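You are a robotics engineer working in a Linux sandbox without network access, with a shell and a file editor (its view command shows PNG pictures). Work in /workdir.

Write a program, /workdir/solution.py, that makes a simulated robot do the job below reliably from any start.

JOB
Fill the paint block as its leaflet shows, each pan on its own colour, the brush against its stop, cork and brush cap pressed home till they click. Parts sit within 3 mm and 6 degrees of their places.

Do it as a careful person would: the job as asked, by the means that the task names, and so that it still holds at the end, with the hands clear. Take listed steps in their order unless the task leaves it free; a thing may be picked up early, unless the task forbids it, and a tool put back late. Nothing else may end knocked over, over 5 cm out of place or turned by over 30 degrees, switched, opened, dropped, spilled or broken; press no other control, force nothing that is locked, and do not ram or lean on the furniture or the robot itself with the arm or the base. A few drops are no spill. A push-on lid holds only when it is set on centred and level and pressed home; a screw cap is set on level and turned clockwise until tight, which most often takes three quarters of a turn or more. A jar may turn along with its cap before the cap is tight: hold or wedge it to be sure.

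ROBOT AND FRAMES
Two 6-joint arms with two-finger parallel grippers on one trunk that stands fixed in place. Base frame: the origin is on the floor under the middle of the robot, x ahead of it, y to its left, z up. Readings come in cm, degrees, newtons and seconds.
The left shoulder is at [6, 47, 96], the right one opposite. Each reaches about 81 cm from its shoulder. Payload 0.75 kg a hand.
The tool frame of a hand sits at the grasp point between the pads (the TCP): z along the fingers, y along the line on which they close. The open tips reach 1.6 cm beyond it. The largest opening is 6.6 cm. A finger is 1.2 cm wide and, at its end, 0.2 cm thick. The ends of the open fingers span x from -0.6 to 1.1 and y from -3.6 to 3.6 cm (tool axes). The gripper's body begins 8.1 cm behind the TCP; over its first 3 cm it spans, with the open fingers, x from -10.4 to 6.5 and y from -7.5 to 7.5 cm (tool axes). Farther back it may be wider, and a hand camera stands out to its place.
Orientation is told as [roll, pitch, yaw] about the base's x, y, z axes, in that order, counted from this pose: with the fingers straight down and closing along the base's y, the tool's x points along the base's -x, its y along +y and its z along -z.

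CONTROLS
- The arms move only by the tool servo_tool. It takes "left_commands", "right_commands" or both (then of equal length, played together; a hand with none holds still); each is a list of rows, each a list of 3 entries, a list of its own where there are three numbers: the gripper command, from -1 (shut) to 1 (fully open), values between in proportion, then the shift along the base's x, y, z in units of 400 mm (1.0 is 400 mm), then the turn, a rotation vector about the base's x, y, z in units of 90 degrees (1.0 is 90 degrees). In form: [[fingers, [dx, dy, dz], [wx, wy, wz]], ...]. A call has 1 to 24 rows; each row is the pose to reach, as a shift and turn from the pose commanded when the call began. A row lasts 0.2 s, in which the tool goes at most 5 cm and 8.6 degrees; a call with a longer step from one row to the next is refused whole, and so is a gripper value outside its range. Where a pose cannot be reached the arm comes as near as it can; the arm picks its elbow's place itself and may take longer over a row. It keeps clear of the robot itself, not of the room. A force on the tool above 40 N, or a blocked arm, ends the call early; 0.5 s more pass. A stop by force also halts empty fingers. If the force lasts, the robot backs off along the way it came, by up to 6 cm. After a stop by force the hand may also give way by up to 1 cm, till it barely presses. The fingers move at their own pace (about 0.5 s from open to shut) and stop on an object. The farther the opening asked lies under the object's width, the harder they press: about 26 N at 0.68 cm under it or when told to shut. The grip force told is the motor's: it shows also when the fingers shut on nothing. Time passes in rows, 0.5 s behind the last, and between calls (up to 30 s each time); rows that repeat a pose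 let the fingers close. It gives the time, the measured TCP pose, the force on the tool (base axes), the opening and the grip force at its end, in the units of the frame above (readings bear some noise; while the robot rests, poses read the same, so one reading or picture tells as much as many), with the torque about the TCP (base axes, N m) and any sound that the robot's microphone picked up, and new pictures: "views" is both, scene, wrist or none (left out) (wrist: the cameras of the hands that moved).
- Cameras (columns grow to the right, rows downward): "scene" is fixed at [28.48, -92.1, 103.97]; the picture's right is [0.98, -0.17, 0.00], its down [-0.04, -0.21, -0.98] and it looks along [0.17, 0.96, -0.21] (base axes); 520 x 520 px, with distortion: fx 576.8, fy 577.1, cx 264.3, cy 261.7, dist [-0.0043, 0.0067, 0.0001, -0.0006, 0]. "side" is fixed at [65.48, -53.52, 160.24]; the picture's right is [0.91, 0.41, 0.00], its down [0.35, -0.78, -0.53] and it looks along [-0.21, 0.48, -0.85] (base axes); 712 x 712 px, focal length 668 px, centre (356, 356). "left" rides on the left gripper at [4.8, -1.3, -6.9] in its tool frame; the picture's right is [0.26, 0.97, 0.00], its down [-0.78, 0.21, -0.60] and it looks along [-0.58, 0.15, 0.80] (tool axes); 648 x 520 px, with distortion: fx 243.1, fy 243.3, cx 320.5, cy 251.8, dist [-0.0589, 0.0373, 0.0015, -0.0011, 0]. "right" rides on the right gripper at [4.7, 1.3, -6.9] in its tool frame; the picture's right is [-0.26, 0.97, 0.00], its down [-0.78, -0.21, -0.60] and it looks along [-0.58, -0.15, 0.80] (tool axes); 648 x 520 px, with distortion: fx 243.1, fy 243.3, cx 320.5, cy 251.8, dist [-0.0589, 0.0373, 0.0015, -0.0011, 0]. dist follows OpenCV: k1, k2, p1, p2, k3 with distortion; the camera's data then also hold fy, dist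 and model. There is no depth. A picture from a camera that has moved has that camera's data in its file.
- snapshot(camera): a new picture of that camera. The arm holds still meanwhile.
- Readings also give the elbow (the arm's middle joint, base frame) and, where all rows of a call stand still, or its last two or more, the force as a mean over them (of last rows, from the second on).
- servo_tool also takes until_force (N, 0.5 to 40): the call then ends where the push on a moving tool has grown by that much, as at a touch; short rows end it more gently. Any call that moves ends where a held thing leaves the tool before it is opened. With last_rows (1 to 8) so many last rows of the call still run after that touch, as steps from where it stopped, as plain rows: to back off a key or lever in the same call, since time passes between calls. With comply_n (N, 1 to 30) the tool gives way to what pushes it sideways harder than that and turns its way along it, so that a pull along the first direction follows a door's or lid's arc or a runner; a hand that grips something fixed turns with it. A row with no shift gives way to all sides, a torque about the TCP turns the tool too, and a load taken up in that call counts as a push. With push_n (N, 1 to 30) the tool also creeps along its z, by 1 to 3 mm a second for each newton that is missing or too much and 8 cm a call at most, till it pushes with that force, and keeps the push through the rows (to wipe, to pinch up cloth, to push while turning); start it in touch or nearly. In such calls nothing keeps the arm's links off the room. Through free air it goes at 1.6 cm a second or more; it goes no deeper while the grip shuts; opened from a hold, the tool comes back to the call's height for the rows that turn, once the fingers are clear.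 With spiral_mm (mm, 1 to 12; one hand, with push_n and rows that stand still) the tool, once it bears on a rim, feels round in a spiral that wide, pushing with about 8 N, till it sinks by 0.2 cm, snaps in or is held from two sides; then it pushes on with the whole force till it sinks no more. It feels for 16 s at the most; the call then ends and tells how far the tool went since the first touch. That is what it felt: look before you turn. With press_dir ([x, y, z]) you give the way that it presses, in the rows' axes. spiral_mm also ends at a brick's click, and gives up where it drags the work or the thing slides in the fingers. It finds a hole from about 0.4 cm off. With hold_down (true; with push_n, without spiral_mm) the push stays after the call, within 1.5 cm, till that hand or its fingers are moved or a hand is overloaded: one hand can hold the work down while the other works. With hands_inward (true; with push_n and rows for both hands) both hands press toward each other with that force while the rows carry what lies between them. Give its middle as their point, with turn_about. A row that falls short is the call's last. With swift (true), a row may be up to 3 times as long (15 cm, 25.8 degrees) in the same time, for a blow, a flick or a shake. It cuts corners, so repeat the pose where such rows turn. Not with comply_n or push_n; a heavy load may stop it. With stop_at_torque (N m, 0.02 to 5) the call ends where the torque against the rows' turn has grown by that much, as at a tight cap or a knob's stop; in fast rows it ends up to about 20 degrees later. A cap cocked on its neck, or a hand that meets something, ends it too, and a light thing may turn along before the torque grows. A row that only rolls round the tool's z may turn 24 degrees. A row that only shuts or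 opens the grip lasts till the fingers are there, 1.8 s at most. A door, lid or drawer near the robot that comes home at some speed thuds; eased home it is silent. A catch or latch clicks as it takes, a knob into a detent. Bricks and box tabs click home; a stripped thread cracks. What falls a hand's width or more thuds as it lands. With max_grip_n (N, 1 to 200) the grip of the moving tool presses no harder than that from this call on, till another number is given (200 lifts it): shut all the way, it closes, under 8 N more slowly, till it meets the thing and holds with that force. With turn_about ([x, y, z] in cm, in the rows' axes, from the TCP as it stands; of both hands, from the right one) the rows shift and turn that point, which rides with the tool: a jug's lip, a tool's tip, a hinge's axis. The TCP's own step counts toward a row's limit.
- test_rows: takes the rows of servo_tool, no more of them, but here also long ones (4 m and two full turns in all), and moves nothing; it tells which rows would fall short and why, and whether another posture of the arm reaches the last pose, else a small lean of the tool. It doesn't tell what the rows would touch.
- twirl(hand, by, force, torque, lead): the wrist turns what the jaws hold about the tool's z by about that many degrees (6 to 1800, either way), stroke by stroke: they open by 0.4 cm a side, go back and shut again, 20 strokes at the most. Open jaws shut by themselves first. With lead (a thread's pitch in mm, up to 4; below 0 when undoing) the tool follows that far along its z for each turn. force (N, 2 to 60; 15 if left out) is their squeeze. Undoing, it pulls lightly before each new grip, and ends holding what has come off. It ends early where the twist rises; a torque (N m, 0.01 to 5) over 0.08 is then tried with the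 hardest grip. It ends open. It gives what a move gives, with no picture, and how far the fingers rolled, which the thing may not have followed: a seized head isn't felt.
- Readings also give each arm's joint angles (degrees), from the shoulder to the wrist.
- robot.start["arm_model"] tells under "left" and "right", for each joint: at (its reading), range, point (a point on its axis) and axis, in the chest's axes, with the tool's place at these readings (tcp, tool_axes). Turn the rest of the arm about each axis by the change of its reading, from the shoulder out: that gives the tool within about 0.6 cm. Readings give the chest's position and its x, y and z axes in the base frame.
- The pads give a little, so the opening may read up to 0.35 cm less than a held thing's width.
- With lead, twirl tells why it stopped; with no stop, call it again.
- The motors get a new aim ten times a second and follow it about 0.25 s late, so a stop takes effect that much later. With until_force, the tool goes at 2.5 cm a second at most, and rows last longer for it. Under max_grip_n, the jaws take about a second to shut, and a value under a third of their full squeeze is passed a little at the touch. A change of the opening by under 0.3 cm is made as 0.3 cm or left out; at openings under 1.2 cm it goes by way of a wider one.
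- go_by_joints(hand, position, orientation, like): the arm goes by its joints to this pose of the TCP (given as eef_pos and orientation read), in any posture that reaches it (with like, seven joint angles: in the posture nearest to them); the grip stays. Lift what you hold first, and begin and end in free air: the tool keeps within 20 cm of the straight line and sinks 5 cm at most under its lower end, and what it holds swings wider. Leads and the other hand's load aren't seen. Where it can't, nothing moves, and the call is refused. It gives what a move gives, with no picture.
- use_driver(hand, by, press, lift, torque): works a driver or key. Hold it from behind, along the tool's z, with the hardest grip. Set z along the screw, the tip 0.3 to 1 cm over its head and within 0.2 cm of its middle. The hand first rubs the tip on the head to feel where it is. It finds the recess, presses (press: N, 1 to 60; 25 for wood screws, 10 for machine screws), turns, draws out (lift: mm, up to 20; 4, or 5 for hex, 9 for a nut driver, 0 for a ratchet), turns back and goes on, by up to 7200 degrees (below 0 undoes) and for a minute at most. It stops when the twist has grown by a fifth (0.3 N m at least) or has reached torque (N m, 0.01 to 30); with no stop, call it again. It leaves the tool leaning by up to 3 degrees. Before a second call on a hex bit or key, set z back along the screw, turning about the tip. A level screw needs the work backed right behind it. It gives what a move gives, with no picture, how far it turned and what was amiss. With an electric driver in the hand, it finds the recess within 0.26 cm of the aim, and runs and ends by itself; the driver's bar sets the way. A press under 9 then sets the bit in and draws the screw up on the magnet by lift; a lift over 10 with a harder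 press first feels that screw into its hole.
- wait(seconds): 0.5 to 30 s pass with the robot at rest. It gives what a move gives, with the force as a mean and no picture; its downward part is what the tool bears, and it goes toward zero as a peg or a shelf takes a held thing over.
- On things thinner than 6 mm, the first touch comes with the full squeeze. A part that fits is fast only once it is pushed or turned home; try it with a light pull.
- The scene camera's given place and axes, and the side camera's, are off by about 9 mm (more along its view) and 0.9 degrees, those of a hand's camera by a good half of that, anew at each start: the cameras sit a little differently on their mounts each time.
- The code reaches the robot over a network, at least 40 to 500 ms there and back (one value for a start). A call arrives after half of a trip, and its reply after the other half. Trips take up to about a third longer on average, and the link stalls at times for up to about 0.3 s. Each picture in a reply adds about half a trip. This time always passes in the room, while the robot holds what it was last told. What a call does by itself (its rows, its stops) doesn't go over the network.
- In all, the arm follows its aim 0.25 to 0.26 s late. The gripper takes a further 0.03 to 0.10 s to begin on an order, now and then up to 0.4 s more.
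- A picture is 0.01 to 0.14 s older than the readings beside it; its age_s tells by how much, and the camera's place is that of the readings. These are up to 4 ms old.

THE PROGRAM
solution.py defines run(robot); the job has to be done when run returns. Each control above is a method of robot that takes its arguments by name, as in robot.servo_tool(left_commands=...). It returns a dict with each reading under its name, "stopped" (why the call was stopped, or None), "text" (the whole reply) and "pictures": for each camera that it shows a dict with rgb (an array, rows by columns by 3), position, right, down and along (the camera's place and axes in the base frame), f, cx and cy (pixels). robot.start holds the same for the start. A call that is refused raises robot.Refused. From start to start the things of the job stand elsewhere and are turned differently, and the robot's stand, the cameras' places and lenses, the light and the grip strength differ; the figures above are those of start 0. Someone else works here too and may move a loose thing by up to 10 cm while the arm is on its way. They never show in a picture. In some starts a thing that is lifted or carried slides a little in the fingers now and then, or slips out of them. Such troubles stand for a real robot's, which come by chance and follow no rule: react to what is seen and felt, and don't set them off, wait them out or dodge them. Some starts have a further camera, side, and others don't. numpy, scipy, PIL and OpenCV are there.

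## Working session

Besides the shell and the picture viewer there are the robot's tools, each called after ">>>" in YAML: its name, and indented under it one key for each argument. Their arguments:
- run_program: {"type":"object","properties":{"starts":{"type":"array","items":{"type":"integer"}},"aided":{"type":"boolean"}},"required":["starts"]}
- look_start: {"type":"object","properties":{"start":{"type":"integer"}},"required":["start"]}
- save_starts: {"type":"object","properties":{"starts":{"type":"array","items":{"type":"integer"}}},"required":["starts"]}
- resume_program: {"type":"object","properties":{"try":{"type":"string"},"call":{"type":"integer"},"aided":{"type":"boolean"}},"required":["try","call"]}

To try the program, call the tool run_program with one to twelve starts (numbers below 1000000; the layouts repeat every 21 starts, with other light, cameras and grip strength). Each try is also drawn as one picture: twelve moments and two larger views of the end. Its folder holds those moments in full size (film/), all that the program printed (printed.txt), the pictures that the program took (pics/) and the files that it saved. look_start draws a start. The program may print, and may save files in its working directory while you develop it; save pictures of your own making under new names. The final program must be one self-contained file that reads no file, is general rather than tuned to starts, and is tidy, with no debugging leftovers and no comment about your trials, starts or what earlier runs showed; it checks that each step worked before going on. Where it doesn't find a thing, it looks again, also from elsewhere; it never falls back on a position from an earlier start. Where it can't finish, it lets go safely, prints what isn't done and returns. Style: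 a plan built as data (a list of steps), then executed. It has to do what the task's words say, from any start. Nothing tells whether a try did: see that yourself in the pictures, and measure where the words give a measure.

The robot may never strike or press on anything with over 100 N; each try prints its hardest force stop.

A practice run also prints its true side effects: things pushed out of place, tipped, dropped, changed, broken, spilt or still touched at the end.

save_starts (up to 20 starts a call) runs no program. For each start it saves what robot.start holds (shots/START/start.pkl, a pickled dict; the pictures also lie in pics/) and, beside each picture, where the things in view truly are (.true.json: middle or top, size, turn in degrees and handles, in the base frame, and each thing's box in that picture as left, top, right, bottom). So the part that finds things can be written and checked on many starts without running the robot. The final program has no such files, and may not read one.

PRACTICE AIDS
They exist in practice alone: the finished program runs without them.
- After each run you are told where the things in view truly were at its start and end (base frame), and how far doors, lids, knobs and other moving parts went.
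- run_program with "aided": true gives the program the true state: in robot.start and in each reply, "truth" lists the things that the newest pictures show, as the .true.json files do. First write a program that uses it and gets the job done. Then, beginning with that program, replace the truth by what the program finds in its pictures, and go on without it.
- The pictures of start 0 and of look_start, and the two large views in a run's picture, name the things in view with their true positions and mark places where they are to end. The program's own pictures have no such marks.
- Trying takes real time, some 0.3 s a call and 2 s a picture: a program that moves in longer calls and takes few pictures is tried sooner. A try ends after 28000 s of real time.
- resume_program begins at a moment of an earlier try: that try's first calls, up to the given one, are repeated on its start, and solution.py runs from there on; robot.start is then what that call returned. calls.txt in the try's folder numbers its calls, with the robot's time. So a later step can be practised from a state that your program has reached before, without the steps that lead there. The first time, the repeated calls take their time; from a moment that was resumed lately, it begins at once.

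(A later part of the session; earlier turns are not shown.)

>>> run_program:
  starts: [22,23,24,25,26,27,28,30,32,33]

```text
start 22: the program ran to its end; ended at 578 s after 228 calls; force stops 0; side effects: none; picture: runs/017_start22/film.png
truly, at the start (base frame, cm): paint block middle [56.9, 0.4, 75.3], turned -91.0 degrees; yellow paint pan middle [55.4, 24.9, 74.8], turned 116.0 degrees; orange paint pan middle [58.1, 34.0, 74.8], turned -97.0 degrees; red paint pan middle [49.6, 23.9, 74.8], turned 52.0 degrees; pink paint pan middle [60.8, 17.4, 74.8], turned -88.0 degrees; purple paint pan middle [41.8, 34.5, 74.8], turned 74.0 degrees; blue paint pan middle [67.2, 28.4, 74.8], turned -102.0 degrees; green paint pan middle [39.3, 9.0, 74.8], turned -91.0 degrees; brown paint pan middle [43.4, 15.4, 74.8], turned 12.0 degrees; black paint pan middle [46.9, 32.5, 74.8], turned -91.0 degrees; teal water pot middle [63.7, -16.7, 76.1], turned 148.0 degrees; white mixing dish middle [68.2, -27.1, 74.9], turned -29.0 degrees; pocket brush middle [42.3, -16.7, 75.2], turned -14.0 degrees; cork stopper middle [43.3, -28.5, 75.1], turned 99.0 degrees; brass brush cap middle [51.5, -15.1, 74.6], turned 65.0 degrees; brush rest middle [42.7, -15.3, 74.6], turned -104.0 degrees
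truly, at the end (base frame, cm): paint block middle [46.1, 2.7, 75.3], turned -92.0 degrees; yellow paint pan middle [52.0, 9.7, 75.7], turned 99.0 degrees; orange paint pan middle [51.8, 5.3, 75.7], turned -126.0 degrees; red paint pan middle [51.7, 0.9, 75.7], turned 34.0 degrees; pink paint pan middle [47.5, 9.9, 75.7], turned -103.0 degrees; purple paint pan middle [47.4, 5.5, 75.7], turned 48.0 degrees; blue paint pan middle [47.3, 1.0, 75.7], turned -134.0 degrees; green paint pan middle [43.1, 10.0, 75.7], turned -88.0 degrees; brown paint pan middle [43.0, 5.5, 75.7], turned 24.0 degrees; black paint pan middle [42.9, 1.2, 75.7], turned -123.0 degrees; teal water pot middle [51.0, -4.0, 77.0], turned 165.0 degrees; white mixing dish middle [44.4, -3.9, 75.8], turned 11.0 degrees; pocket brush middle [39.5, 3.3, 76.2], turned 178.0 degrees; cork stopper middle [51.0, -4.0, 79.3], turned 128.0 degrees; brass brush cap middle [39.3, -1.6, 76.2], turned -2.0 degrees; iris leaf quill middle [28.2, 54.3, 75.2], turned 0.0 degrees
cork the pot: the cork is not between the fingers
the paint block is filled

start 23: the program ran to its end; ended at 545 s after 210 calls; force stops 0; side effects: none; picture: runs/017_start23/film.png
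truly, at the start (base frame, cm): paint block middle [54.9, 2.8, 75.3], turned -97.0 degrees; yellow paint pan middle [64.8, 24.2, 74.8], turned -123.0 degrees; orange paint pan middle [58.7, 31.1, 74.8], turned -81.0 degrees; red paint pan middle [59.4, 16.9, 74.8], turned -11.0 degrees; pink paint pan middle [64.6, 17.5, 74.8], turned -90.0 degrees; purple paint pan middle [40.1, 30.2, 74.8], turned -93.0 degrees; blue paint pan middle [53.2, 27.2, 74.8], turned -100.0 degrees; green paint pan middle [52.2, 17.9, 74.8], turned -171.0 degrees; brown paint pan middle [39.8, 14.4, 74.8], turned -54.0 degrees; black paint pan middle [40.6, 21.2, 74.8], turned 78.0 degrees; teal water pot middle [41.2, 4.5, 76.1], turned -1.0 degrees; white mixing dish middle [54.1, -17.2, 74.9], turned -109.0 degrees; pocket brush middle [45.2, -17.3, 75.2], turned 28.0 degrees; cork stopper middle [60.9, -28.6, 75.1], turned 19.0 degrees; brass brush cap middle [43.7, -28.1, 74.6], turned -133.0 degrees; brush rest middle [44.6, -16.0, 74.6], turned -62.0 degrees
truly, at the end (base frame, cm): paint block middle [45.9, 0.6, 75.3], turned -97.0 degrees; yellow paint pan middle [52.3, 7.0, 75.7], turned -142.0 degrees; orange paint pan middle [51.8, 2.7, 75.7], turned -109.0 degrees; red paint pan middle [51.3, -1.7, 75.7], turned -29.0 degrees; pink paint pan middle [47.9, 7.7, 75.7], turned -107.0 degrees; purple paint pan middle [47.4, 3.2, 75.7], turned -112.0 degrees; blue paint pan middle [46.9, -1.1, 75.7], turned -128.0 degrees; green paint pan middle [43.6, 8.2, 75.7], turned 176.0 degrees; brown paint pan middle [43.1, 3.8, 75.7], turned -59.0 degrees; black paint pan middle [42.6, -0.6, 75.7], turned 62.0 degrees; teal water pot middle [50.0, -6.5, 77.0], turned -12.0 degrees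; white mixing dish middle [43.5, -5.8, 75.8], turned -67.0 degrees; pocket brush middle [39.3, 1.8, 76.2], turned -8.0 degrees; cork stopper middle [50.0, -6.5, 79.3], turned 43.0 degrees; brass brush cap middle [38.7, -3.0, 76.2], turned 172.0 degrees; iris leaf quill middle [28.2, 54.3, 75.2], turned 0.0 degrees
the paint block is filled

start 24: the program ran to its end; ended at 674 s after 272 calls; force stops 0; side effects: brush cap on the floor; picture: runs/017_start24/film.png
truly, at the start (base frame, cm): paint block middle [58.6, 0.7, 75.3], turned -89.0 degrees; yellow paint pan middle [59.8, 15.7, 74.8], turned -81.0 degrees; orange paint pan middle [70.7, 32.8, 74.8], turned 2.0 degrees; red paint pan middle [46.3, 17.6, 74.8], turned -179.0 degrees; pink paint pan middle [64.5, 24.1, 74.8], turned -60.0 degrees; purple paint pan middle [51.2, 26.4, 74.8], turned -25.0 degrees; blue paint pan middle [45.9, 27.1, 74.8], turned -108.0 degrees; green paint pan middle [44.8, 11.4, 74.8], turned -71.0 degrees; brown paint pan middle [41.1, 22.3, 74.8], turned 85.0 degrees; black paint pan middle [51.2, 35.9, 74.8], turned 8.0 degrees; teal water pot middle [43.3, 4.9, 76.1], turned 142.0 degrees; white mixing dish middle [47.4, -30.8, 74.9], turned 108.0 degrees; pocket brush middle [42.0, -18.1, 75.2], turned 12.0 degrees; cork stopper middle [61.5, -31.4, 75.1], turned 61.0 degrees; brass brush cap middle [57.1, -16.9, 74.6], turned -35.0 degrees; brush rest middle [41.7, -16.6, 74.6], turned -78.0 degrees
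truly, at the end (base frame, cm): paint block middle [45.6, 3.8, 75.3], turned -89.0 degrees; yellow paint pan middle [51.1, 11.1, 75.7], turned -89.0 degrees; orange paint pan middle [51.2, 6.7, 75.7], turned -7.0 degrees; red paint pan middle [51.3, 2.3, 75.7], turned 173.0 degrees; pink paint pan middle [46.8, 11.0, 75.7], turned -68.0 degrees; purple paint pan middle [46.7, 6.7, 75.7], turned -46.0 degrees; blue paint pan middle [46.9, 2.2, 75.7], turned -129.0 degrees; green paint pan middle [42.3, 11.0, 75.7], turned -83.0 degrees; brown paint pan middle [42.4, 6.6, 75.7], turned 72.0 degrees; black paint pan middle [42.4, 2.2, 75.7], turned -47.0 degrees; teal water pot middle [50.8, -2.6, 77.0], turned 123.0 degrees; white mixing dish middle [44.2, -2.8, 75.8], turned 153.0 degrees; pocket brush middle [38.7, 4.1, 76.2], turned -1.0 degrees; cork stopper middle [50.8, -2.6, 79.3], turned 90.0 degrees; brass brush cap middle [32.8, 38.9, 0.7], turned 0.0 degrees; flax quill middle [32.2, 54.4, 75.2], turned 180.0 degrees
seat the pot: the pot doesn't sit in its well
cap the brush: the cap doesn't click home
cap the brush: the cap has moved
cap the brush: the cap is out of reach
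cap the brush: the cap is out of reach
not done: cap the brush

start 25: the program ran to its end; ended at 480 s after 177 calls; force stops 0; side effects: none; picture: runs/017_start25/film.png
truly, at the start (base frame, cm): paint block middle [58.5, 3.7, 75.3], turned -87.0 degrees; yellow paint pan middle [63.5, 23.6, 74.8], turned 157.0 degrees; orange paint pan middle [62.1, 31.2, 74.8], turned -144.0 degrees; red paint pan middle [43.9, 15.6, 74.8], turned -120.0 degrees; pink paint pan middle [63.4, 18.0, 74.8], turned -171.0 degrees; purple paint pan middle [46.9, 21.5, 74.8], turned -95.0 degrees; blue paint pan middle [57.8, 24.5, 74.8], turned -110.0 degrees; green paint pan middle [52.1, 20.0, 74.8], turned -77.0 degrees; brown paint pan middle [44.7, 34.6, 74.8], turned -112.0 degrees; black paint pan middle [44.9, 26.9, 74.8], turned -88.0 degrees; teal water pot middle [59.5, -13.2, 76.1], turned -162.0 degrees; white mixing dish middle [43.0, 0.8, 74.9], turned 124.0 degrees; pocket brush middle [49.3, -14.7, 75.2], turned 25.0 degrees; cork stopper middle [63.8, -23.6, 75.1], turned -171.0 degrees; brass brush cap middle [40.6, -27.3, 74.6], turned 156.0 degrees; brush rest middle [48.7, -13.3, 74.6], turned -65.0 degrees
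truly, at the end (base frame, cm): paint block middle [46.0, 2.6, 75.3], turned -88.0 degrees; yellow paint pan middle [51.2, 10.0, 75.7], turned 140.0 degrees; orange paint pan middle [51.5, 5.6, 75.7], turned -170.0 degrees; red paint pan middle [51.7, 1.3, 75.7], turned -95.0 degrees; pink paint pan middle [46.8, 9.9, 75.7], turned 175.0 degrees; purple paint pan middle [47.0, 5.5, 75.7], turned -107.0 degrees; blue paint pan middle [47.2, 1.1, 75.7], turned -134.0 degrees; green paint pan middle [42.4, 9.7, 75.7], turned -90.0 degrees; brown paint pan middle [42.6, 5.3, 75.7], turned -140.0 degrees; black paint pan middle [42.9, 0.9, 75.7], turned -112.0 degrees; teal water pot middle [51.2, -3.8, 77.0], turned -160.0 degrees; white mixing dish middle [44.6, -4.0, 75.8], turned 91.0 degrees; pocket brush middle [49.3, -14.7, 75.2], turned 25.0 degrees; cork stopper middle [65.1, -24.0, 75.1], turned 157.0 degrees; brass brush cap middle [40.6, -27.3, 74.6], turned 156.0 degrees; iris leaf quill middle [28.2, 54.3, 75.2], turned 0.0 degrees
cork the pot: the cork is not between the fingers
cork the pot: the cork is not between the fingers
cork the pot: the cork is not between the fingers
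cork the pot: the cork is not between the fingers
not done: cork the pot; lay the brush against its stop; cap the brush

start 26: the program ran to its end; ended at 624 s after 231 calls; force stops 0; side effects: none; picture: runs/017_start26/film.png
truly, at the start (base frame, cm): paint block middle [59.5, -2.5, 75.3], turned -89.0 degrees; yellow paint pan middle [59.3, 22.0, 74.8], turned -91.0 degrees; orange paint pan middle [72.4, 27.2, 74.8], turned -58.0 degrees; red paint pan middle [41.8, -1.6, 74.8], turned -8.0 degrees; pink paint pan middle [61.0, 13.3, 74.8], turned -91.0 degrees; purple paint pan middle [40.5, 23.2, 74.8], turned 104.0 degrees; blue paint pan middle [53.2, 19.7, 74.8], turned -150.0 degrees; green paint pan middle [53.6, 11.5, 74.8], turned -94.0 degrees; brown paint pan middle [43.1, 8.4, 74.8], turned -127.0 degrees; black paint pan middle [49.1, 29.0, 74.8], turned 35.0 degrees; teal water pot middle [41.5, -9.5, 76.1], turned -144.0 degrees; white mixing dish middle [54.6, -39.8, 74.9], turned -52.0 degrees; pocket brush middle [56.4, -27.8, 75.2], turned -2.0 degrees; cork stopper middle [71.5, -29.3, 75.1], turned -162.0 degrees; brass brush cap middle [44.5, -32.2, 74.6], turned -47.0 degrees
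truly, at the end (base frame, cm): paint block middle [45.3, -0.8, 75.3], turned -90.0 degrees; yellow paint pan middle [51.0, 6.3, 75.7], turned -110.0 degrees; orange paint pan middle [50.9, 2.0, 75.7], turned -89.0 degrees; red paint pan middle [50.9, -2.4, 75.7], turned -18.0 degrees; pink paint pan middle [46.5, 6.4, 75.7], turned -109.0 degrees; purple paint pan middle [46.5, 1.9, 75.7], turned 89.0 degrees; blue paint pan middle [46.5, -2.4, 75.7], turned -173.0 degrees; green paint pan middle [42.1, 6.4, 75.7], turned -79.0 degrees; brown paint pan middle [42.1, 2.0, 75.7], turned -134.0 degrees; black paint pan middle [42.1, -2.4, 75.7], turned 2.0 degrees; teal water pot middle [50.2, -7.5, 77.0], turned -152.0 degrees; white mixing dish middle [43.7, -7.4, 75.8], turned -16.0 degrees; pocket brush middle [38.3, -0.5, 76.6], turned -5.0 degrees; cork stopper middle [50.2, -7.5, 79.3], turned -136.0 degrees; brass brush cap middle [37.9, -5.3, 76.9], turned 153.0 degrees; flax quill middle [32.2, 49.3, 75.2], turned 180.0 degrees
the paint block is filled

start 27: the program ran to its end; ended at 608 s after 235 calls; force stops 0; side effects: none; picture: runs/017_start27/film.png
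truly, at the start (base frame, cm): paint block middle [57.5, -6.7, 75.3], turned -92.0 degrees; yellow paint pan middle [50.8, 16.2, 74.8], turned -64.0 degrees; orange paint pan middle [58.7, 23.4, 74.8], turned -120.0 degrees; red paint pan middle [45.3, 15.7, 74.8], turned -175.0 degrees; pink paint pan middle [60.4, 7.5, 74.8], turned -96.0 degrees; purple paint pan middle [45.7, 25.4, 74.8], turned -51.0 degrees; blue paint pan middle [63.7, 17.2, 74.8], turned -69.0 degrees; green paint pan middle [42.7, 5.8, 74.8], turned -99.0 degrees; brown paint pan middle [37.7, 16.4, 74.8], turned -75.0 degrees; black paint pan middle [53.0, 24.6, 74.8], turned -21.0 degrees; teal water pot middle [66.2, -36.7, 76.1], turned -1.0 degrees; white mixing dish middle [40.7, -10.6, 74.9], turned 5.0 degrees; pocket brush middle [41.0, -23.2, 75.2], turned 9.0 degrees; cork stopper middle [53.8, -24.4, 75.1], turned 29.0 degrees; brass brush cap middle [46.1, -33.2, 74.6], turned -140.0 degrees; brush rest middle [40.9, -21.7, 74.6], turned -81.0 degrees
truly, at the end (base frame, cm): paint block middle [45.7, 1.8, 75.3], turned -94.0 degrees; yellow paint pan middle [51.7, 8.7, 75.7], turned -72.0 degrees; orange paint pan middle [51.4, 4.2, 75.7], turned -139.0 degrees; red paint pan middle [51.2, -0.2, 75.7], turned 176.0 degrees; pink paint pan middle [47.3, 8.9, 75.7], turned -104.0 degrees; purple paint pan middle [47.1, 4.6, 75.7], turned -69.0 degrees; blue paint pan middle [46.9, 0.1, 75.7], turned -91.0 degrees; green paint pan middle [42.9, 9.2, 75.7], turned -96.0 degrees; brown paint pan middle [42.7, 4.8, 75.7], turned -79.0 degrees; black paint pan middle [42.4, 0.3, 75.7], turned -47.0 degrees; teal water pot middle [50.3, -5.1, 77.0], turned 34.0 degrees; white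 mixing dish middle [43.7, -4.7, 75.8], turned 16.0 degrees; pocket brush middle [39.0, 2.5, 76.2], turned -4.0 degrees; cork stopper middle [50.3, -5.1, 79.3], turned 48.0 degrees; brass brush cap middle [38.7, -2.3, 76.2], turned 176.0 degrees; flax quill middle [32.2, 44.3, 75.2], turned 180.0 degrees
the paint block is filled

start 28: the program ran to its end; ended at 629 s after 250 calls; force stops 0; side effects: none; picture: runs/017_start28/film.png
truly, at the start (base frame, cm): paint block middle [58.7, -8.3, 75.3], turned -88.0 degrees; yellow paint pan middle [54.1, 14.6, 74.8], turned 52.0 degrees; orange paint pan middle [64.6, 18.4, 74.8], turned -153.0 degrees; red paint pan middle [38.7, 7.5, 74.8], turned -99.0 degrees; pink paint pan middle [58.3, 7.7, 74.8], turned -97.0 degrees; purple paint pan middle [42.4, 25.3, 74.8], turned -36.0 degrees; blue paint pan middle [65.3, 12.3, 74.8], turned -145.0 degrees; green paint pan middle [49.3, 5.8, 74.8], turned 170.0 degrees; brown paint pan middle [41.3, 15.2, 74.8], turned 133.0 degrees; black paint pan middle [46.7, 17.2, 74.8], turned -108.0 degrees; teal water pot middle [45.3, -16.0, 76.1], turned -71.0 degrees; white mixing dish middle [42.2, -4.2, 74.9], turned 63.0 degrees; pocket brush middle [41.1, -26.3, 75.2], turned 16.0 degrees; cork stopper middle [53.8, -42.1, 75.1], turned 69.0 degrees; brass brush cap middle [52.4, -29.2, 74.6], turned -10.0 degrees; rake brush paddle middle [37.0, 67.0, 76.4], turned -90.0 degrees
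truly, at the end (base frame, cm): paint block middle [46.0, 1.7, 75.3], turned -91.0 degrees; yellow paint pan middle [51.8, 8.7, 75.7], turned 46.0 degrees; orange paint pan middle [51.7, 4.4, 75.7], turned -169.0 degrees; red paint pan middle [51.6, -0.1, 75.7], turned -113.0 degrees; pink paint pan middle [47.4, 8.9, 75.7], turned -104.0 degrees; purple paint pan middle [47.3, 4.5, 75.7], turned -22.0 degrees; blue paint pan middle [47.1, 0.0, 75.7], turned -164.0 degrees; green paint pan middle [42.9, 9.0, 75.7], turned 177.0 degrees; brown paint pan middle [42.9, 4.6, 75.7], turned 136.0 degrees; black paint pan middle [42.8, 0.1, 75.7], turned -114.0 degrees; teal water pot middle [50.8, -5.1, 77.0], turned -65.0 degrees; white mixing dish middle [44.2, -4.9, 75.8], turned 71.0 degrees; pocket brush middle [39.2, 2.2, 76.2], turned -2.0 degrees; cork stopper middle [50.8, -5.1, 79.3], turned 106.0 degrees; brass brush cap middle [39.1, -2.6, 76.2], turned -2.0 degrees; iris leaf quill middle [28.2, 44.3, 75.2], turned 0.0 degrees
the paint block is filled

start 30: the program ran to its end; ended at 768 s after 282 calls; force stops 0; side effects: none; picture: runs/017_start30/film.png
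truly, at the start (base frame, cm): paint block middle [55.3, -6.7, 75.3], turned -84.0 degrees; yellow paint pan middle [45.7, 15.7, 74.8], turned -101.0 degrees; orange paint pan middle [63.1, 20.5, 74.8], turned -41.0 degrees; red paint pan middle [39.5, 7.5, 74.8], turned -23.0 degrees; pink paint pan middle [57.4, 9.5, 74.8], turned 32.0 degrees; purple paint pan middle [39.7, 24.7, 74.8], turned -23.0 degrees; blue paint pan middle [54.4, 17.1, 74.8], turned -139.0 degrees; green paint pan middle [51.4, 10.7, 74.8], turned -115.0 degrees; brown paint pan middle [44.8, 10.4, 74.8], turned 117.0 degrees; black paint pan middle [46.2, 25.8, 74.8], turned -114.0 degrees; teal water pot middle [46.3, -37.0, 76.1], turned 27.0 degrees; white mixing dish middle [40.9, -15.0, 74.9], turned -83.0 degrees; pocket brush middle [42.3, -25.3, 75.2], turned -28.0 degrees; cork stopper middle [57.3, -27.7, 75.1], turned 106.0 degrees; brass brush cap middle [63.7, -25.9, 74.6], turned -136.0 degrees; pine needle quill middle [35.8, 44.3, 75.2], turned 0.0 degrees
truly, at the end (base frame, cm): paint block middle [46.5, -5.1, 75.3], turned -84.0 degrees; yellow paint pan middle [51.2, 2.7, 75.7], turned -107.0 degrees; orange paint pan middle [51.8, -1.7, 75.7], turned -62.0 degrees; red paint pan middle [52.2, -6.0, 75.7], turned -40.0 degrees; pink paint pan middle [46.9, 2.2, 75.7], turned 0.0 degrees; purple paint pan middle [47.4, -2.2, 75.7], turned -22.0 degrees; blue paint pan middle [47.9, -6.6, 75.7], turned -158.0 degrees; green paint pan middle [42.6, 1.7, 75.7], turned -119.0 degrees; brown paint pan middle [43.0, -2.7, 75.7], turned 106.0 degrees; black paint pan middle [43.5, -7.1, 75.7], turned -93.0 degrees; teal water pot middle [52.2, -11.1, 77.0], turned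 51.0 degrees; white mixing dish middle [45.6, -11.9, 75.8], turned -55.0 degrees; pocket brush middle [39.8, -5.5, 76.2], turned 6.0 degrees; cork stopper middle [52.2, -11.1, 79.3], turned 141.0 degrees; brass brush cap middle [40.3, -10.3, 76.2], turned -174.0 degrees; iris leaf quill middle [28.2, 44.3, 75.2], turned 0.0 degrees
cap the brush: the right arm stopped: stopped in row 12 (right hand): the held thing left the tool; the commanded pose is now the measured one
cap the brush: the cap doesn't come over its place
cap the brush: the cap doesn't come over its place
the paint block is filled

start 32: the program ran to its end; ended at 576 s after 233 calls; force stops 0; side effects: none; picture: runs/017_start32/film.png
truly, at the start (base frame, cm): paint block middle [51.1, -7.2, 75.3], turned 21.0 degrees; yellow paint pan middle [53.6, 16.4, 74.8], turned -119.0 degrees; orange paint pan middle [58.2, 26.7, 74.8], turned -150.0 degrees; red paint pan middle [39.5, 12.3, 74.8], turned 46.0 degrees; pink paint pan middle [59.9, 7.6, 74.8], turned 107.0 degrees; purple paint pan middle [40.2, 26.3, 74.8], turned 133.0 degrees; blue paint pan middle [65.0, 12.4, 74.8], turned 109.0 degrees; green paint pan middle [54.0, 10.1, 74.8], turned -67.0 degrees; brown paint pan middle [48.6, 9.8, 74.8], turned -80.0 degrees; black paint pan middle [41.2, 20.5, 74.8], turned 64.0 degrees; teal water pot middle [61.2, -24.3, 76.1], turned -149.0 degrees; white mixing dish middle [60.4, -40.5, 74.9], turned 69.0 degrees; pocket brush middle [44.4, -26.7, 75.2], turned 20.0 degrees; cork stopper middle [41.8, -43.1, 75.1], turned 150.0 degrees; brass brush cap middle [52.1, -34.3, 74.6], turned -51.0 degrees; brush rest middle [43.9, -25.2, 74.6], turned -70.0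 degrees
truly, at the end (base frame, cm): paint block middle [44.9, -2.4, 75.3], turned -79.0 degrees; yellow paint pan middle [49.0, 5.7, 75.7], turned -131.0 degrees; orange paint pan middle [49.9, 1.3, 75.7], turned -107.0 degrees; red paint pan middle [50.7, -2.9, 75.7], turned 29.0 degrees; pink paint pan middle [44.6, 4.9, 75.7], turned 95.0 degrees; purple paint pan middle [45.6, 0.5, 75.7], turned 164.0 degrees; blue paint pan middle [46.4, -3.8, 75.7], turned 86.0 degrees; green paint pan middle [40.3, 4.0, 75.7], turned -51.0 degrees; brown paint pan middle [41.3, -0.3, 75.7], turned -52.0 degrees; black paint pan middle [42.1, -4.7, 75.7], turned 46.0 degrees; teal water pot middle [51.2, -7.9, 77.0], turned -133.0 degrees; white mixing dish middle [44.7, -9.3, 75.8], turned 136.0 degrees; pocket brush middle [38.3, -3.4, 76.2], turned -169.0 degrees; cork stopper middle [51.2, -7.9, 79.3], turned -177.0 degrees; brass brush cap middle [39.3, -8.1, 76.2], turned 11.0 degrees; pine needle quill middle [35.8, 44.3, 75.2], turned 0.0 degrees
the paint block is filled

start 33: the program ran to its end; ended at 597 s after 216 calls; force stops 0; side effects: none; picture: runs/017_start33/film.png
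truly, at the start (base frame, cm): paint block middle [56.7, 0.1, 75.3], turned -90.0 degrees; yellow paint pan middle [50.6, 25.8, 74.8], turned -169.0 degrees; orange paint pan middle [57.3, 33.7, 74.8], turned -60.0 degrees; red paint pan middle [41.8, 8.6, 74.8], turned -165.0 degrees; pink paint pan middle [56.2, 17.5, 74.8], turned 133.0 degrees; purple paint pan middle [40.0, 30.4, 74.8], turned 152.0 degrees; blue paint pan middle [60.9, 23.0, 74.8], turned 152.0 degrees; green paint pan middle [47.6, 15.4, 74.8], turned 125.0 degrees; brown paint pan middle [42.7, 21.0, 74.8], turned -148.0 degrees; black paint pan middle [47.0, 32.3, 74.8], turned 158.0 degrees; teal water pot middle [48.1, -32.3, 76.1], turned -158.0 degrees; white mixing dish middle [39.0, -4.0, 74.9], turned 52.0 degrees; pocket brush middle [41.4, -19.8, 75.2], turned -21.0 degrees; cork stopper middle [59.9, -17.7, 75.1], turned 147.0 degrees; brass brush cap middle [50.4, -23.9, 74.6], turned -159.0 degrees; brush rest middle [42.0, -18.4, 74.6], turned -111.0 degrees
truly, at the end (base frame, cm): paint block middle [45.7, 1.7, 75.3], turned -90.0 degrees; yellow paint pan middle [51.3, 8.9, 75.7], turned 176.0 degrees; orange paint pan middle [51.3, 4.5, 75.7], turned -89.0 degrees; red paint pan middle [51.2, 0.1, 75.7], turned 177.0 degrees; pink paint pan middle [46.8, 8.9, 75.7], turned 119.0 degrees; purple paint pan middle [46.8, 4.5, 75.7], turned 130.0 degrees; blue paint pan middle [46.9, 0.1, 75.7], turned 125.0 degrees; green paint pan middle [42.4, 8.9, 75.7], turned 116.0 degrees; brown paint pan middle [42.4, 4.6, 75.7], turned -163.0 degrees; black paint pan middle [42.4, 0.2, 75.7], turned 125.0 degrees; teal water pot middle [50.7, -4.9, 77.0], turned -134.0 degrees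; white mixing dish middle [44.1, -4.8, 75.8], turned 66.0 degrees; pocket brush middle [38.9, 2.1, 76.2], turned 0.0 degrees; cork stopper middle [50.7, -4.9, 79.3], turned 161.0 degrees; brass brush cap middle [38.9, -2.8, 76.2], turned 180.0 degrees; flax quill middle [32.2, 54.3, 75.2], turned 180.0 degrees
the paint block is filled
```

```bash
cd /workdir
sed -n '/== cork/,$p' runs/017_start25/dev.txt | cut -c1-260; echo; sed -n '/== cork/,/== lay/p' runs/017_start22/dev.txt | cut -c1-260
```

```text
[155] == cork the pot t 43
[155] pick cork right at [ 55.44 -31.79  73.84] lean 15 swerve 0
[156]    block right 0.00/0.00 0 [-0.8   1.16  0.   -0.   -0.    0.  ]
[156]    sight cork 0.17 0.16 [ 54.57 -31.46  73.88] [-0.86  0.31  0.04 -1.13 -0.31  0.  ]
[156]    LOST cork
[156]    recognise; still lost []
[156]    picked False 5.61 
[156] pick cork right at [ 54.09 -31.26  73.81] lean 15 swerve 0
[157]    block right 0.00/0.00 0 [-0.8   1.16  0.    0.   -0.   -0.  ]
[157]    sight cork 0.30 0.29 [ 53.72 -31.3   73.86] [-0.38 -0.03  0.05 -0.1   0.15 -0.  ]
[157]    LOST cork
[157]    recognise; still lost []
[160] TROUBLE the cork is not between the fingers ['act', 'cork', 'insert', 'fetch', '_pick', 'pick']
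[160] == make safe t 44
[161] == cork the pot t 44
[161] pick cork right at [ 53.74 -31.31  73.83] lean 15 swerve 0
[162]    block right 0.00/0.00 0 [-0.8   1.16  0.    0.    0.    0.  ]
[162]    sight cork 0.37 0.35 [ 54.15 -31.07  73.99] [ 0.41  0.25  0.16 -0.35 -0.13  0.  ]
[165] TROUBLE the cork is not between the fingers ['act', 'cork', 'insert', 'fetch', '_pick', 'pick']
[165] == make safe t 44
[166] == cork the pot t 44
[166] pick cork right at [ 54.15 -31.06  73.99] lean 15 swerve 0
[167]    block right 0.00/0.00 0 [-0.8   1.16  0.   -0.   -0.   -0.  ]
[167]    sight cork 0.34 0.33 [ 54.29 -31.06  73.88] [ 0.15  0.02 -0.12  0.71 -0.07  0.  ]
[170] TROUBLE the cork is not between the fingers ['act', 'cork', 'insert', 'fetch', '_pick', 'pick']
[170] == make safe t 44
[171] == cork the pot t 44
[171] pick cork right at [ 54.29 -31.05  73.88] lean 15 swerve 0
[172]    block right 0.00/0.00 0 [-0.8   1.16  0.    0.    0.    0.  ]
[172]    sight cork 0.41 0.40 [ 54.8  -31.9   73.82] [ 0.51 -0.84 -0.05 -0.39  0.35 -0.  ]
[175] TROUBLE the cork is not between the fingers ['act', 'cork', 'insert', 'fetch', '_pick', 'pick']
[175] == make safe t 45
[176] == withdraw t 45
[177] end block [  41.74   -4.34 -100.43]

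[155] == cork the pot t 39
[155] pick cork right at [ 43.49 -28.55  74.07] lean 18 swerve 0
[156]    block right 0.00/0.00 10 [ 0.23 -0.1   0.16  0.16  0.05 -0.02]
[156]    sight cork 0.98 0.96 [ 43.55 -28.49  73.96] [ 0.06  0.07 -0.11  0.08  0.7  -0.  ]
[159] TROUBLE the cork is not between the fingers ['act', 'cork', 'insert', 'fetch', '_pick', 'pick']
[159] == make safe t 39
[160] == cork the pot t 39
[160] pick cork right at [ 43.56 -28.49  73.96] lean 18 swerve 0
[161]    block right 0.00/0.00 0 [-0.86  0.15  0.    0.   -0.    0.  ]
[161]    LOST cork
[161]    recognise; still lost ['cork']
[161]    picked False 5.61 
[163]    recognise; still lost []
[163] pick cork right at [ 48.6  -31.81  74.01] lean 18 swerve 0
[164]    block right 0.00/0.00 0 [-0.99  1.01  0.   -0.   -0.   -0.  ]
[164]    sight cork 0.98 0.95 [ 48.69 -31.8   73.93] [ 0.1   0.01 -0.09 -0.08  0.38 -0.  ]
[168]    picked True 3.81 [ 0.09  0.   -0.1   0.38  0.26  0.1 ]
[169]    block right 0.85/0.99 142 [-0.    0.08 -0.02  0.29  0.01  0.  ]
[169]    feel cork 0.81 [ 0.06  0.03 -0.08  0.15 -2.24 -0.03]
[172]    guide swerve 0 [-0.2  -0.05  0.9 ] F[2 1 0] | [ 0.14 -0.05  0.36] F[-4 -4  0] | [ 0.03 -0.03  0.13] F[7 5 1]
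[174]    block right 0.90/0.98 165 [ 0.01 -0.05  0.    0.22 -0.01 -0.09]
[174]    seated? cork 0.94 0.91 [-0.07 -0.04  0.18 -0.74  0.32  0.  ]
[178]    note ['heard: snap'] None
[178]    press [('right', array([-0., -0., -6.]), array([51.27, -4.71, 80.42]), [-4.9, -4.0, 4.9])]
[179]    press [('right', array([0., 0., 0.]), array([51.22, -4.76, 80.44]), [-2.5, -2.2, -0.3])]
[181]    block right 0.90/0.99 180 [ 0.02  0.05 -0.03  0.19  0.1   0.05]
[181]    seated? cork 0.93 0.92 [-0.05 -0.02  0.11 -0.96  0.35  0.  ]
[181] == lay the brush against its stop t 41
```

```bash
cd /workdir && sed -n '/== lay/,$p' runs/017_start24/dev.txt | cut -c1-420; echo; sed -n '/== lay/,$p' runs/017_start26/dev.txt | cut -c1-420
```

```text
[208] == lay the brush against its stop t 44
[208] pick brush right at [ 41.63 -17.92  75.29] lean 15 swerve -117
[209]    block right 0.77/0.90 176 [ 0.15 -0.28  0.07 -0.25  0.23 -0.26]
[209]    sight brush 0.90 0.39 [ 41.65 -18.13  75.22] [ 0.02 -0.22 -0.07  0.3   0.08 -0.43]
[212]    picked True 1.18 [ 0.03  0.   -0.01  0.02 -0.09  0.01]
[213]    block right 0.72/0.85 135 [-0.13  0.05  0.02 -0.03 -0.1   0.03]
[213]    feel brush 0.90 [-0.05 -0.01 -0.02 -0.    0.92 -0.14]
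[217]    guide swerve -147 [0.43 0.07 0.54] F[-2 -4  0] | [ 0.67 -0.01  0.17] F[-4 -5  1] | [-0.29 -0.05  0.17] F[-2 -5  2] | [-0.33  0.04 -0.07] F[ 1 -3  9]
[219]    block right 0.80/0.88 168 [-0.02  0.03  0.04 -0.07 -0.01 -0.02]
[219]    seated? brush 0.88 0.84 [-0.03  0.23 -0.06  1.35  0.01  0.43]
[219] == cap the brush t 45
[221]    block right 0.00/0.00 0 [-1.01  0.99  0.    0.   -0.   -0.  ]
[221]    sight cap 0.99 0.31 [ 56.66 -16.91  74.64] [-0.22 -0.15 -0.   -0.04 -0.05  0.08]
[221]    mouth True [17.82  6.93  0.48] [238.18 231.12 194.77] [ 56.66 -16.91  74.64] -35.42153759468444
[221] pick cap right at [ 56.66 -16.91  74.64] lean 0 swerve -66
[222]    block right 0.00/0.00 0 [-1.01  0.99  0.    0.    0.   -0.  ]
[222]    sight cap 0.71 0.69 [ 56.79 -17.    74.63] [ 0.13 -0.09 -0.01 -0.08 -0.11 -0.07]
[225]    picked True 1.23 [-0.07  0.   -0.11  0.55  0.14  0.22]
[226]    block right 0.98/1.00 50 [ 0.18  0.04  0.26  2.05  0.56 -0.42]
[226]    feel cap 0.98 [-0.06 -0.   -0.05 -0.   -3.06  1.19]
[231]    press [('left', array([ -0.,  -0., -15.]), array([38.78, 12.09, 75.68]), [4.4, -5.2, 11.1])]
[237]    guide swerve -144 [ 4.57  0.16 -0.15] F[1 1 5] | [ 4.3   0.46 -0.48] F[ -6 -12  10] | [ 2.05 -0.68 -0.02] F[ 1  1 -2] | [1.57 0.01 0.43] F[-2 -4  1] | [ 1.49 -0.07 -0.15] F[-3 -3  1] | [ 0.72  0.24 -0.04] F[-3 -5  2]
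[238]    press [('right', array([-0.,  3., -1.]), array([38.54, -2.18, 76.06]), [2.2, 0.3, 2.3]), ('left', array([  0.,  -3., -15.]), array([38.7 , 12.22, 75.68]), [2.9, 2.2, 15.6])]
[239]    press [('right', array([-0.,  6., -1.]), array([35.92,  0.83, 76.7 ]), [-0.9, -1.8, 0.1]), ('left', array([  0.,  -6., -15.]), array([38.67, 12.19, 75.67]), [4.0, 5.3, 13.2])]
[240]    press [('right', array([-0.,  8., -1.]), array([32.35,  4.16, 77.44]), [-0.8, -2.1, -0.6]), ('left', array([  0.,  -8., -15.]), array([38.64, 12.16, 75.67]), [2.6, 9.6, 14.2])]
[241]    note ['right hand out of reach, approached as far as the arm can: row 6 (row 6: the arm would meet the other arm; short by 0.4 cm and 0.0 degrees)'] None
[241]    note ['right hand out of reach, approached as far as the arm can: row 6 (row 6: the arm would meet the other arm; short by 0.4 cm and 0.0 degrees)'] None
[241]    press [('right', array([-0., 10., -1.]), array([28.62,  7.38, 78.23]), [-1.7, -3.0, -2.4]), ('left', array([  0., -10., -15.]), array([38.49, 11.92, 75.66]), [4.1, 11.7, 12.4])]
[242]    note ['right hand out of reach, approached as far as the arm can: row 1 (row 1: the arm would meet the other arm; short by 0.8 cm and 1.0 degrees)'] None
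[242]    note ['right hand out of reach, approached as far as the arm can: row 1 (row 1: the arm would meet the other arm; short by 0.8 cm and 1.0 degrees)'] None
[242]    press [('right', array([-0., 12., -1.]), array([28.65,  7.37, 78.23]), [-0.5, -0.2, -0.7]), ('left', array([  0., -12., -15.]), array([38.45, 11.88, 75.67]), [4.6, 10.8, 14.1])]
[243]    press [('right', array([0., 0., 0.]), array([32.98,  4.17, 77.68]), [-2.1, -4.3, 0.5]), ('left', array([ -0.,  -0., -15.]), array([38.32, 11.99, 75.66]), [4.8, -9.0, 13.9])]
[244]    note ['heard: thud, thud'] None
[246]    press [('left', array([0., 0., 0.]), array([38.3 , 12.13, 75.68]), [-3.4, 0.5, 2.2])]
[247] TROUBLE the cap doesn't click home ['act', 'cap_brush']
[247] == make safe t 46
[249] == cap the brush t 46
[252]    block right 0.66/0.79 258 [-0.29  0.13  0.05 -0.16 -0.05  0.09]
[252]    sight cap 0.37 0.17 [34.27  5.74 74.65] [ 1.3   0.24 -3.67 -9.85 -4.07 -2.43]
[252]    LOST cap
[252]    recognise; still lost ['cap']
[252] TROUBLE the cap has moved ['act', 'cap_brush', 'find_mouth']
[252] == make safe t 46
[253] == cap the brush t 46
[256]    recognise; still lost ['cap']
[260]    recognise; still lost ['cap']
[265]    recognise; still lost []
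[267]    block right 0.48/0.60 162 [ 0.46 -2.3   0.31  1.43  0.06  0.81]
[267]    sight cap 0.46 0.32 [ 50.4  -47.86  74.66] [-0.07 -0.15  0.01  0.24 -0.   -0.17]
[267]    mouth False [107.16  86.06  64.49] [249.18 208.96 107.92] [ 50.4  -47.86  74.66] 93.42992835999438
[267] TROUBLE the cap is out of reach ['act', 'cap_brush', 'fetch', 'set_aside']
[267] == make safe t 50
[268] == cap the brush t 50
[270]    block right 0.00/0.00 0 [-1.01  0.99 -0.    0.    0.    0.  ]
[270]    sight cap 0.52 0.47 [ 50.35 -47.81  74.64] [-0.05  0.05 -0.02  0.34  0.02  0.86]
[270]    mouth False [208.66 172.34  85.29] [154.45 122.94  54.08] [ 50.35 -47.81  74.64] -85.71000550848744
[270] TROUBLE the cap is out of reach ['act', 'cap_brush', 'fetch', 'set_aside']
[270] == make safe t 51
[271] == withdraw t 51
[272] end block [ 45.36   3.65 -89.37]

[189] == lay the brush against its stop t 42
[189] pick brush right at [ 55.87 -28.03  75.29] lean 15 swerve -113
[190]    block right 0.00/0.00 10 [ 0.14  0.72 -0.   -0.    0.    0.44]
[190]    sight brush 0.86 0.77 [ 55.99 -27.98  75.25] [ 0.12  0.05 -0.04  0.09 -0.01 -0.54]
[193]    picked True 1.15 [-0.27  0.   -0.08  0.29 -0.18 -0.04]
[195]    block right 0.84/0.96 141 [-0.02 -0.   -0.02 -0.24 -0.23 -0.04]
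[195]    feel brush 0.68 [-0.02 -0.08 -0.12  0.    0.99  0.71]
[199]    guide swerve -143 [0.7  0.05 0.71] F[-3 -4  0] | [0.44 0.32 0.58] F[-1 -3  2] | [0.33 0.3  0.22] F[ -7 -11   9] | [-0.36  0.52  0.18] F[-3 -7 10]
[201]    block right 0.78/0.94 160 [ 0.21  0.41  0.02 -0.06 -0.13 -0.88]
[201]    seated? brush 0.73 0.63 [-0.15 -0.13 -0.06  1.6   0.01 -1.71]
[201] == cap the brush t 43
[203]    block right 0.89/0.95 38 [ 0.86 -2.09  0.41  0.16  0.35  0.28]
[203]    sight cap 0.54 0.48 [ 44.12 -32.44  74.61] [ 0.07 -0.04 -0.03 -0.08 -0.07 -0.59]
[203]    mouth False [112.09  98.63  52.11] [229.31 197.93 116.88] [ 44.12 -32.44  74.61] 132.55215883919408
[203] pick cap right at [ 44.12 -32.44  74.61] lean 0 swerve -68
[205]    block right 0.00/0.00 0 [-1.01  0.99 -0.   -0.   -0.   -0.  ]
[205]    sight cap 1.00 0.99 [ 44.16 -32.44  74.59] [ 0.04 -0.01 -0.02  0.11  0.1   0.93]
[208]    picked True 1.22 [-0.05  0.    0.03  0.91  0.24  0.26]
[209]    block right 0.96/1.00 50 [ 0.11  0.01 -0.23 -1.75  0.92 -0.57]
[209]    feel cap 0.96 [-0.03 -0.02 -0.11 -0.   -2.56  0.94]
[214]    press [('left', array([ -0.,  -0., -15.]), array([38.69,  6.83, 75.77]), [5.2, -6.8, 11.2])]
[220]    guide swerve -142 [ 4.44 -0.13  0.13] F[ 2  3 -1] | [ 3.25 -0.4  -0.07] F[-3 -3  1] | [ 2.97 -0.45  0.4 ] F[-1  0 -4] | [ 1.94 -0.33  0.51] F[-3 -4  1] | [ 1.35  0.03 -0.01] F[-4 -6  2] | [ 1.37  0.05 -0.19] F[-6 -9  4]
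[221]    press [('right', array([-0.,  3., -1.]), array([38.7 , -8.52, 75.95]), [0.3, -8.1, 4.1]), ('left', array([  0.,  -3., -15.]), array([38.64,  7.08, 75.74]), [3.7, 1.4, 13.6])]
[222]    press [('right', array([-0.,  6., -1.]), array([38.41, -7.39, 76.1 ]), [1.2, -8.8, 0.9]), ('left', array([  0.,  -6., -15.]), array([38.63,  7.07, 75.74]), [4.7, 5.1, 14.9])]
[223]    press [('right', array([-0.,  8., -1.]), array([38.32, -6.7 , 76.23]), [2.0, -16.3, 1.3]), ('left', array([  0.,  -8., -15.]), array([38.64,  7.1 , 75.72]), [3.8, 11.0, 16.8])]
[224]    note ['heard: snap'] None
[224]    note ['heard: snap'] None
[224]    press [('right', array([-0., 10., -1.]), array([37.67, -5.25, 76.51]), [-1.5, -18.5, 1.3]), ('left', array([  0., -10., -15.]), array([38.54,  6.93, 75.73]), [4.1, 10.8, 13.1])]
[225]    press [('right', array([0., 0., 0.]), array([37.63, -5.15, 76.58]), [-4.0, -4.8, -1.4]), ('left', array([ -0.,  -0., -15.]), array([38.34,  6.95, 75.76]), [5.1, -5.9, 11.7])]
[228]    press [('left', array([0., 0., 0.]), array([38.34,  7.  , 75.77]), [-1.7, 1.2, 0.5])]
[229] == withdraw t 44
[231] end block [ 45.37  -1.44 -89.98]
```

```bash
cd /workdir && sed -n '1,30p' runs/017_start25/dev.txt | cut -c1-260; echo ...;  sed -n '/== seat the green/,/== cork/p' runs/017_start25/dev.txt | cut -c1-260
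```

```text
[0] == look over the table t 1
[10]    block left 0.35/0.38 138 [0.09 1.27 0.74 0.64 0.63 0.66]
[10]    block left 0.42/0.47 124 [ 3.17 -0.4  -1.83 -3.54  4.83 -2.63]
[10]    block left 1.00/1.00 102 [ 1.2  -1.06 -0.79  1.04  0.54  0.94]
[10]    block left 0.44/0.50 122 [ 1.85  2.14  1.41  3.41 -3.1   2.46]
[10]    block left 0.55/0.58 132 [-1.37 -0.3   0.97  1.61  1.22  0.84]
[10]    block left 0.72/0.74 161 [-0.71 -1.97 -0.9   1.83  1.    1.19]
[10]    block left 0.94/0.97 231 [ 0.82 -1.45 -0.85  1.89  0.42  1.43]
[10]    block left 0.47/0.52 175 [-2.36  1.25  0.86  0.4   3.69 -0.82]
[10]    block left 0.39/0.42 420 [ 0.25 -0.42  0.07  1.8  -0.16  1.62]
[10]    block left 0.46/0.48 377 [-1.37 -0.88  0.06  1.85  0.46  1.58]
[10]    block left 0.96/0.98 403 [ 0.24 -0.43  0.05  1.82  0.04  1.62]
[10]    block left 0.36/0.45 414 [-0.4   1.21  0.18  3.29  4.67  3.79]
[10]    block left 0.46/0.58 381 [-0.02 -0.26  0.22  2.58  4.59  2.99]
[10]    block left 0.38/0.50 325 [ 2.09 -1.3  -2.4   9.5  -3.04  0.3 ]
[10]    block left 0.55/0.58 401 [-0.9   2.05  0.05  1.38  0.2   1.38]
[10]    block left 0.94/0.96 335 [ 0.72 -1.9   0.02  1.42  0.05  1.29]
[10]    block right 0.16/0.25 224 [-2.19  0.31  0.4   4.54 -3.07  5.77]
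[10]    block right 0.31/0.39 153 [ 1.03  1.04  1.65  2.24 10.28 -1.07]
[10]    block right 0.28/0.35 179 [-2.45 -0.48  0.32  2.02 -3.01 -2.53]
[10]    block right 0.19/0.28 179 [-2.58 -0.39  0.99  8.85 -9.58 13.96]
[10]    block right 0.16/0.26 204 [-1.33 -0.18  0.32  4.84  0.36 -4.15]
[10]    block right 0.32/0.39 148 [-0.05  0.89  1.06 -3.73 -4.2  -0.61]
[10]    block right 0.24/0.30 214 [-2.77 -0.75 -0.84 15.49 12.17 -8.33]
[10]    block right 0.27/0.31 160 [ 1.06  1.97  0.35  0.15 -4.86 -1.8 ]
[10]    block right 0.24/0.34 286 [-2.84  0.6   0.57 -2.91  2.44 -6.71]
[10]    block right 0.54/0.57 334 [-1.65 -0.21 -0.18 -0.17  0.98 -0.98]
[10]    block right 0.96/0.96 350 [-0.13  0.29 -0.15 -0.36  0.71 -0.97]
[10]    block right 0.31/0.38 295 [-2.37 -1.76  0.29 -0.19  0.46 -1.2 ]
[10]    block right 0.59/0.63 179 [ 0.84  0.29  0.01  0.41  0.65 -0.93]
...
[122] == seat the green pan t 41
[122] pick green left at [52.16 12.6  73.95] lean 9 swerve 0
[123]    block left 0.73/0.87 62 [-0.51  0.06  0.37 -0.91 -0.19  0.36]
[123]    sight green 1.00 0.99 [52.51 13.1  73.99] [ 0.36  0.5   0.04 -0.8  -0.4   0.01]
[126]    picked True 2.65 [ 0.15  0.   -0.01 -0.19  0.2   0.61]
[127]    block left 0.81/0.95 140 [ 0.37  0.02  0.12 -0.16 -0.06  0.05]
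[127]    feel green 1.00 [ 0.11 -0.03  0.06 -1.11 -0.57 -0.  ]
[130]    guide swerve 0 [-0.53  0.27  0.87] F[-4  3  0] | [-0.05 -0.    0.31] F[-2  2  1] | [ 0.09 -0.    0.12] F[ 6 -5 -3]
[132]    block left 0.77/0.92 188 [ 0.01 -0.04  0.03  0.09 -0.14 -0.03]
[132]    seated? green 0.96 0.94 [-0.01  0.02 -0.03 -0.23 -0.12 -0.  ]
[132] == seat the dish t 41
[132] pick dish left at [40.07 15.79 74.17] lean 24 swerve 10
[133]    block left 0.70/0.85 80 [-0.46 -0.44  0.   -0.23  0.29 -0.13]
[133]    sight dish 1.00 0.94 [40.08 15.11 73.98] [ 0.01 -0.68 -0.2  -0.23  0.32 -0.  ]
[136]    picked True 4.61 [ 0.06  0.   -0.05  0.16  0.21 -0.07]
[137]    block left 0.80/0.91 107 [ 1.19  0.64 -0.04  0.13 -1.06  0.06]
[137]    feel dish 0.91 [ 0.04 -0.03 -0.05 -1.02  0.05  0.  ]
[138]    block left 0.78/0.94 111 [-0.07  0.05 -0.05  0.04 -1.03  0.08]
[138]    feel dish 0.91 [-0.   -0.01  0.   -0.08  0.03  0.  ]
[141]    guide swerve -20 [-0.55  0.01  0.59] F[ 5 -5 -2] | [-0.07 -0.    0.29] F[-4  6  2] | [0.18 0.01 0.1 ] F[ 6 -8 -3]
[143]    block left 0.82/0.96 125 [ 0.06 -0.08 -0.07  0.13 -1.05 -0.01]
[143]    seated? dish 0.97 0.92 [-0.05  0.02 -0.02  0.3  -0.04  0.  ]
[143] == seat the pot t 42
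[143] pick pot right at [ 52.63 -20.8   73.62] lean 21 swerve 0
[145]    block right 1.00/1.00 66 [-1.49 -0.6   0.17  0.16 -0.17 -0.02]
[145]    sight pot 0.85 0.50 [ 51.77 -21.36  73.83] [-0.87 -0.59  0.21 -0.69  0.44  0.  ]
[148]    picked True 3.81 [-0.1   0.    0.1  -0.07 -0.09  0.47]
[149]    block right 0.75/0.91 106 [-0.87 -1.22  0.52 -1.09 -1.12  0.13]
[149]    feel pot 0.88 [ 0.08 -0.    0.13 -0.29 -0.09  0.  ]
[150]    block right 0.83/0.90 106 [-0.12 -0.14  0.11 -0.76 -1.15 -0.14]
[150]    feel pot 0.88 [-0.    0.   -0.    0.02  0.03 -0.  ]
[153]    guide swerve -10 [-0.41 -0.17  0.77] F[ 7  7 -2] | [-0.02  0.08  0.46] F[-6 -5  0] | [ 0.16 -0.02  0.17] F[ 6  6 -2]
[155]    block right 0.77/0.96 186 [ 0.17 -0.27 -0.17 -0.26 -0.8  -0.29]
[155]    seated? pot 0.87 0.69 [ 0.08  0.   -0.22  0.07  0.15  0.  ]
[155] == cork the pot t 43
```

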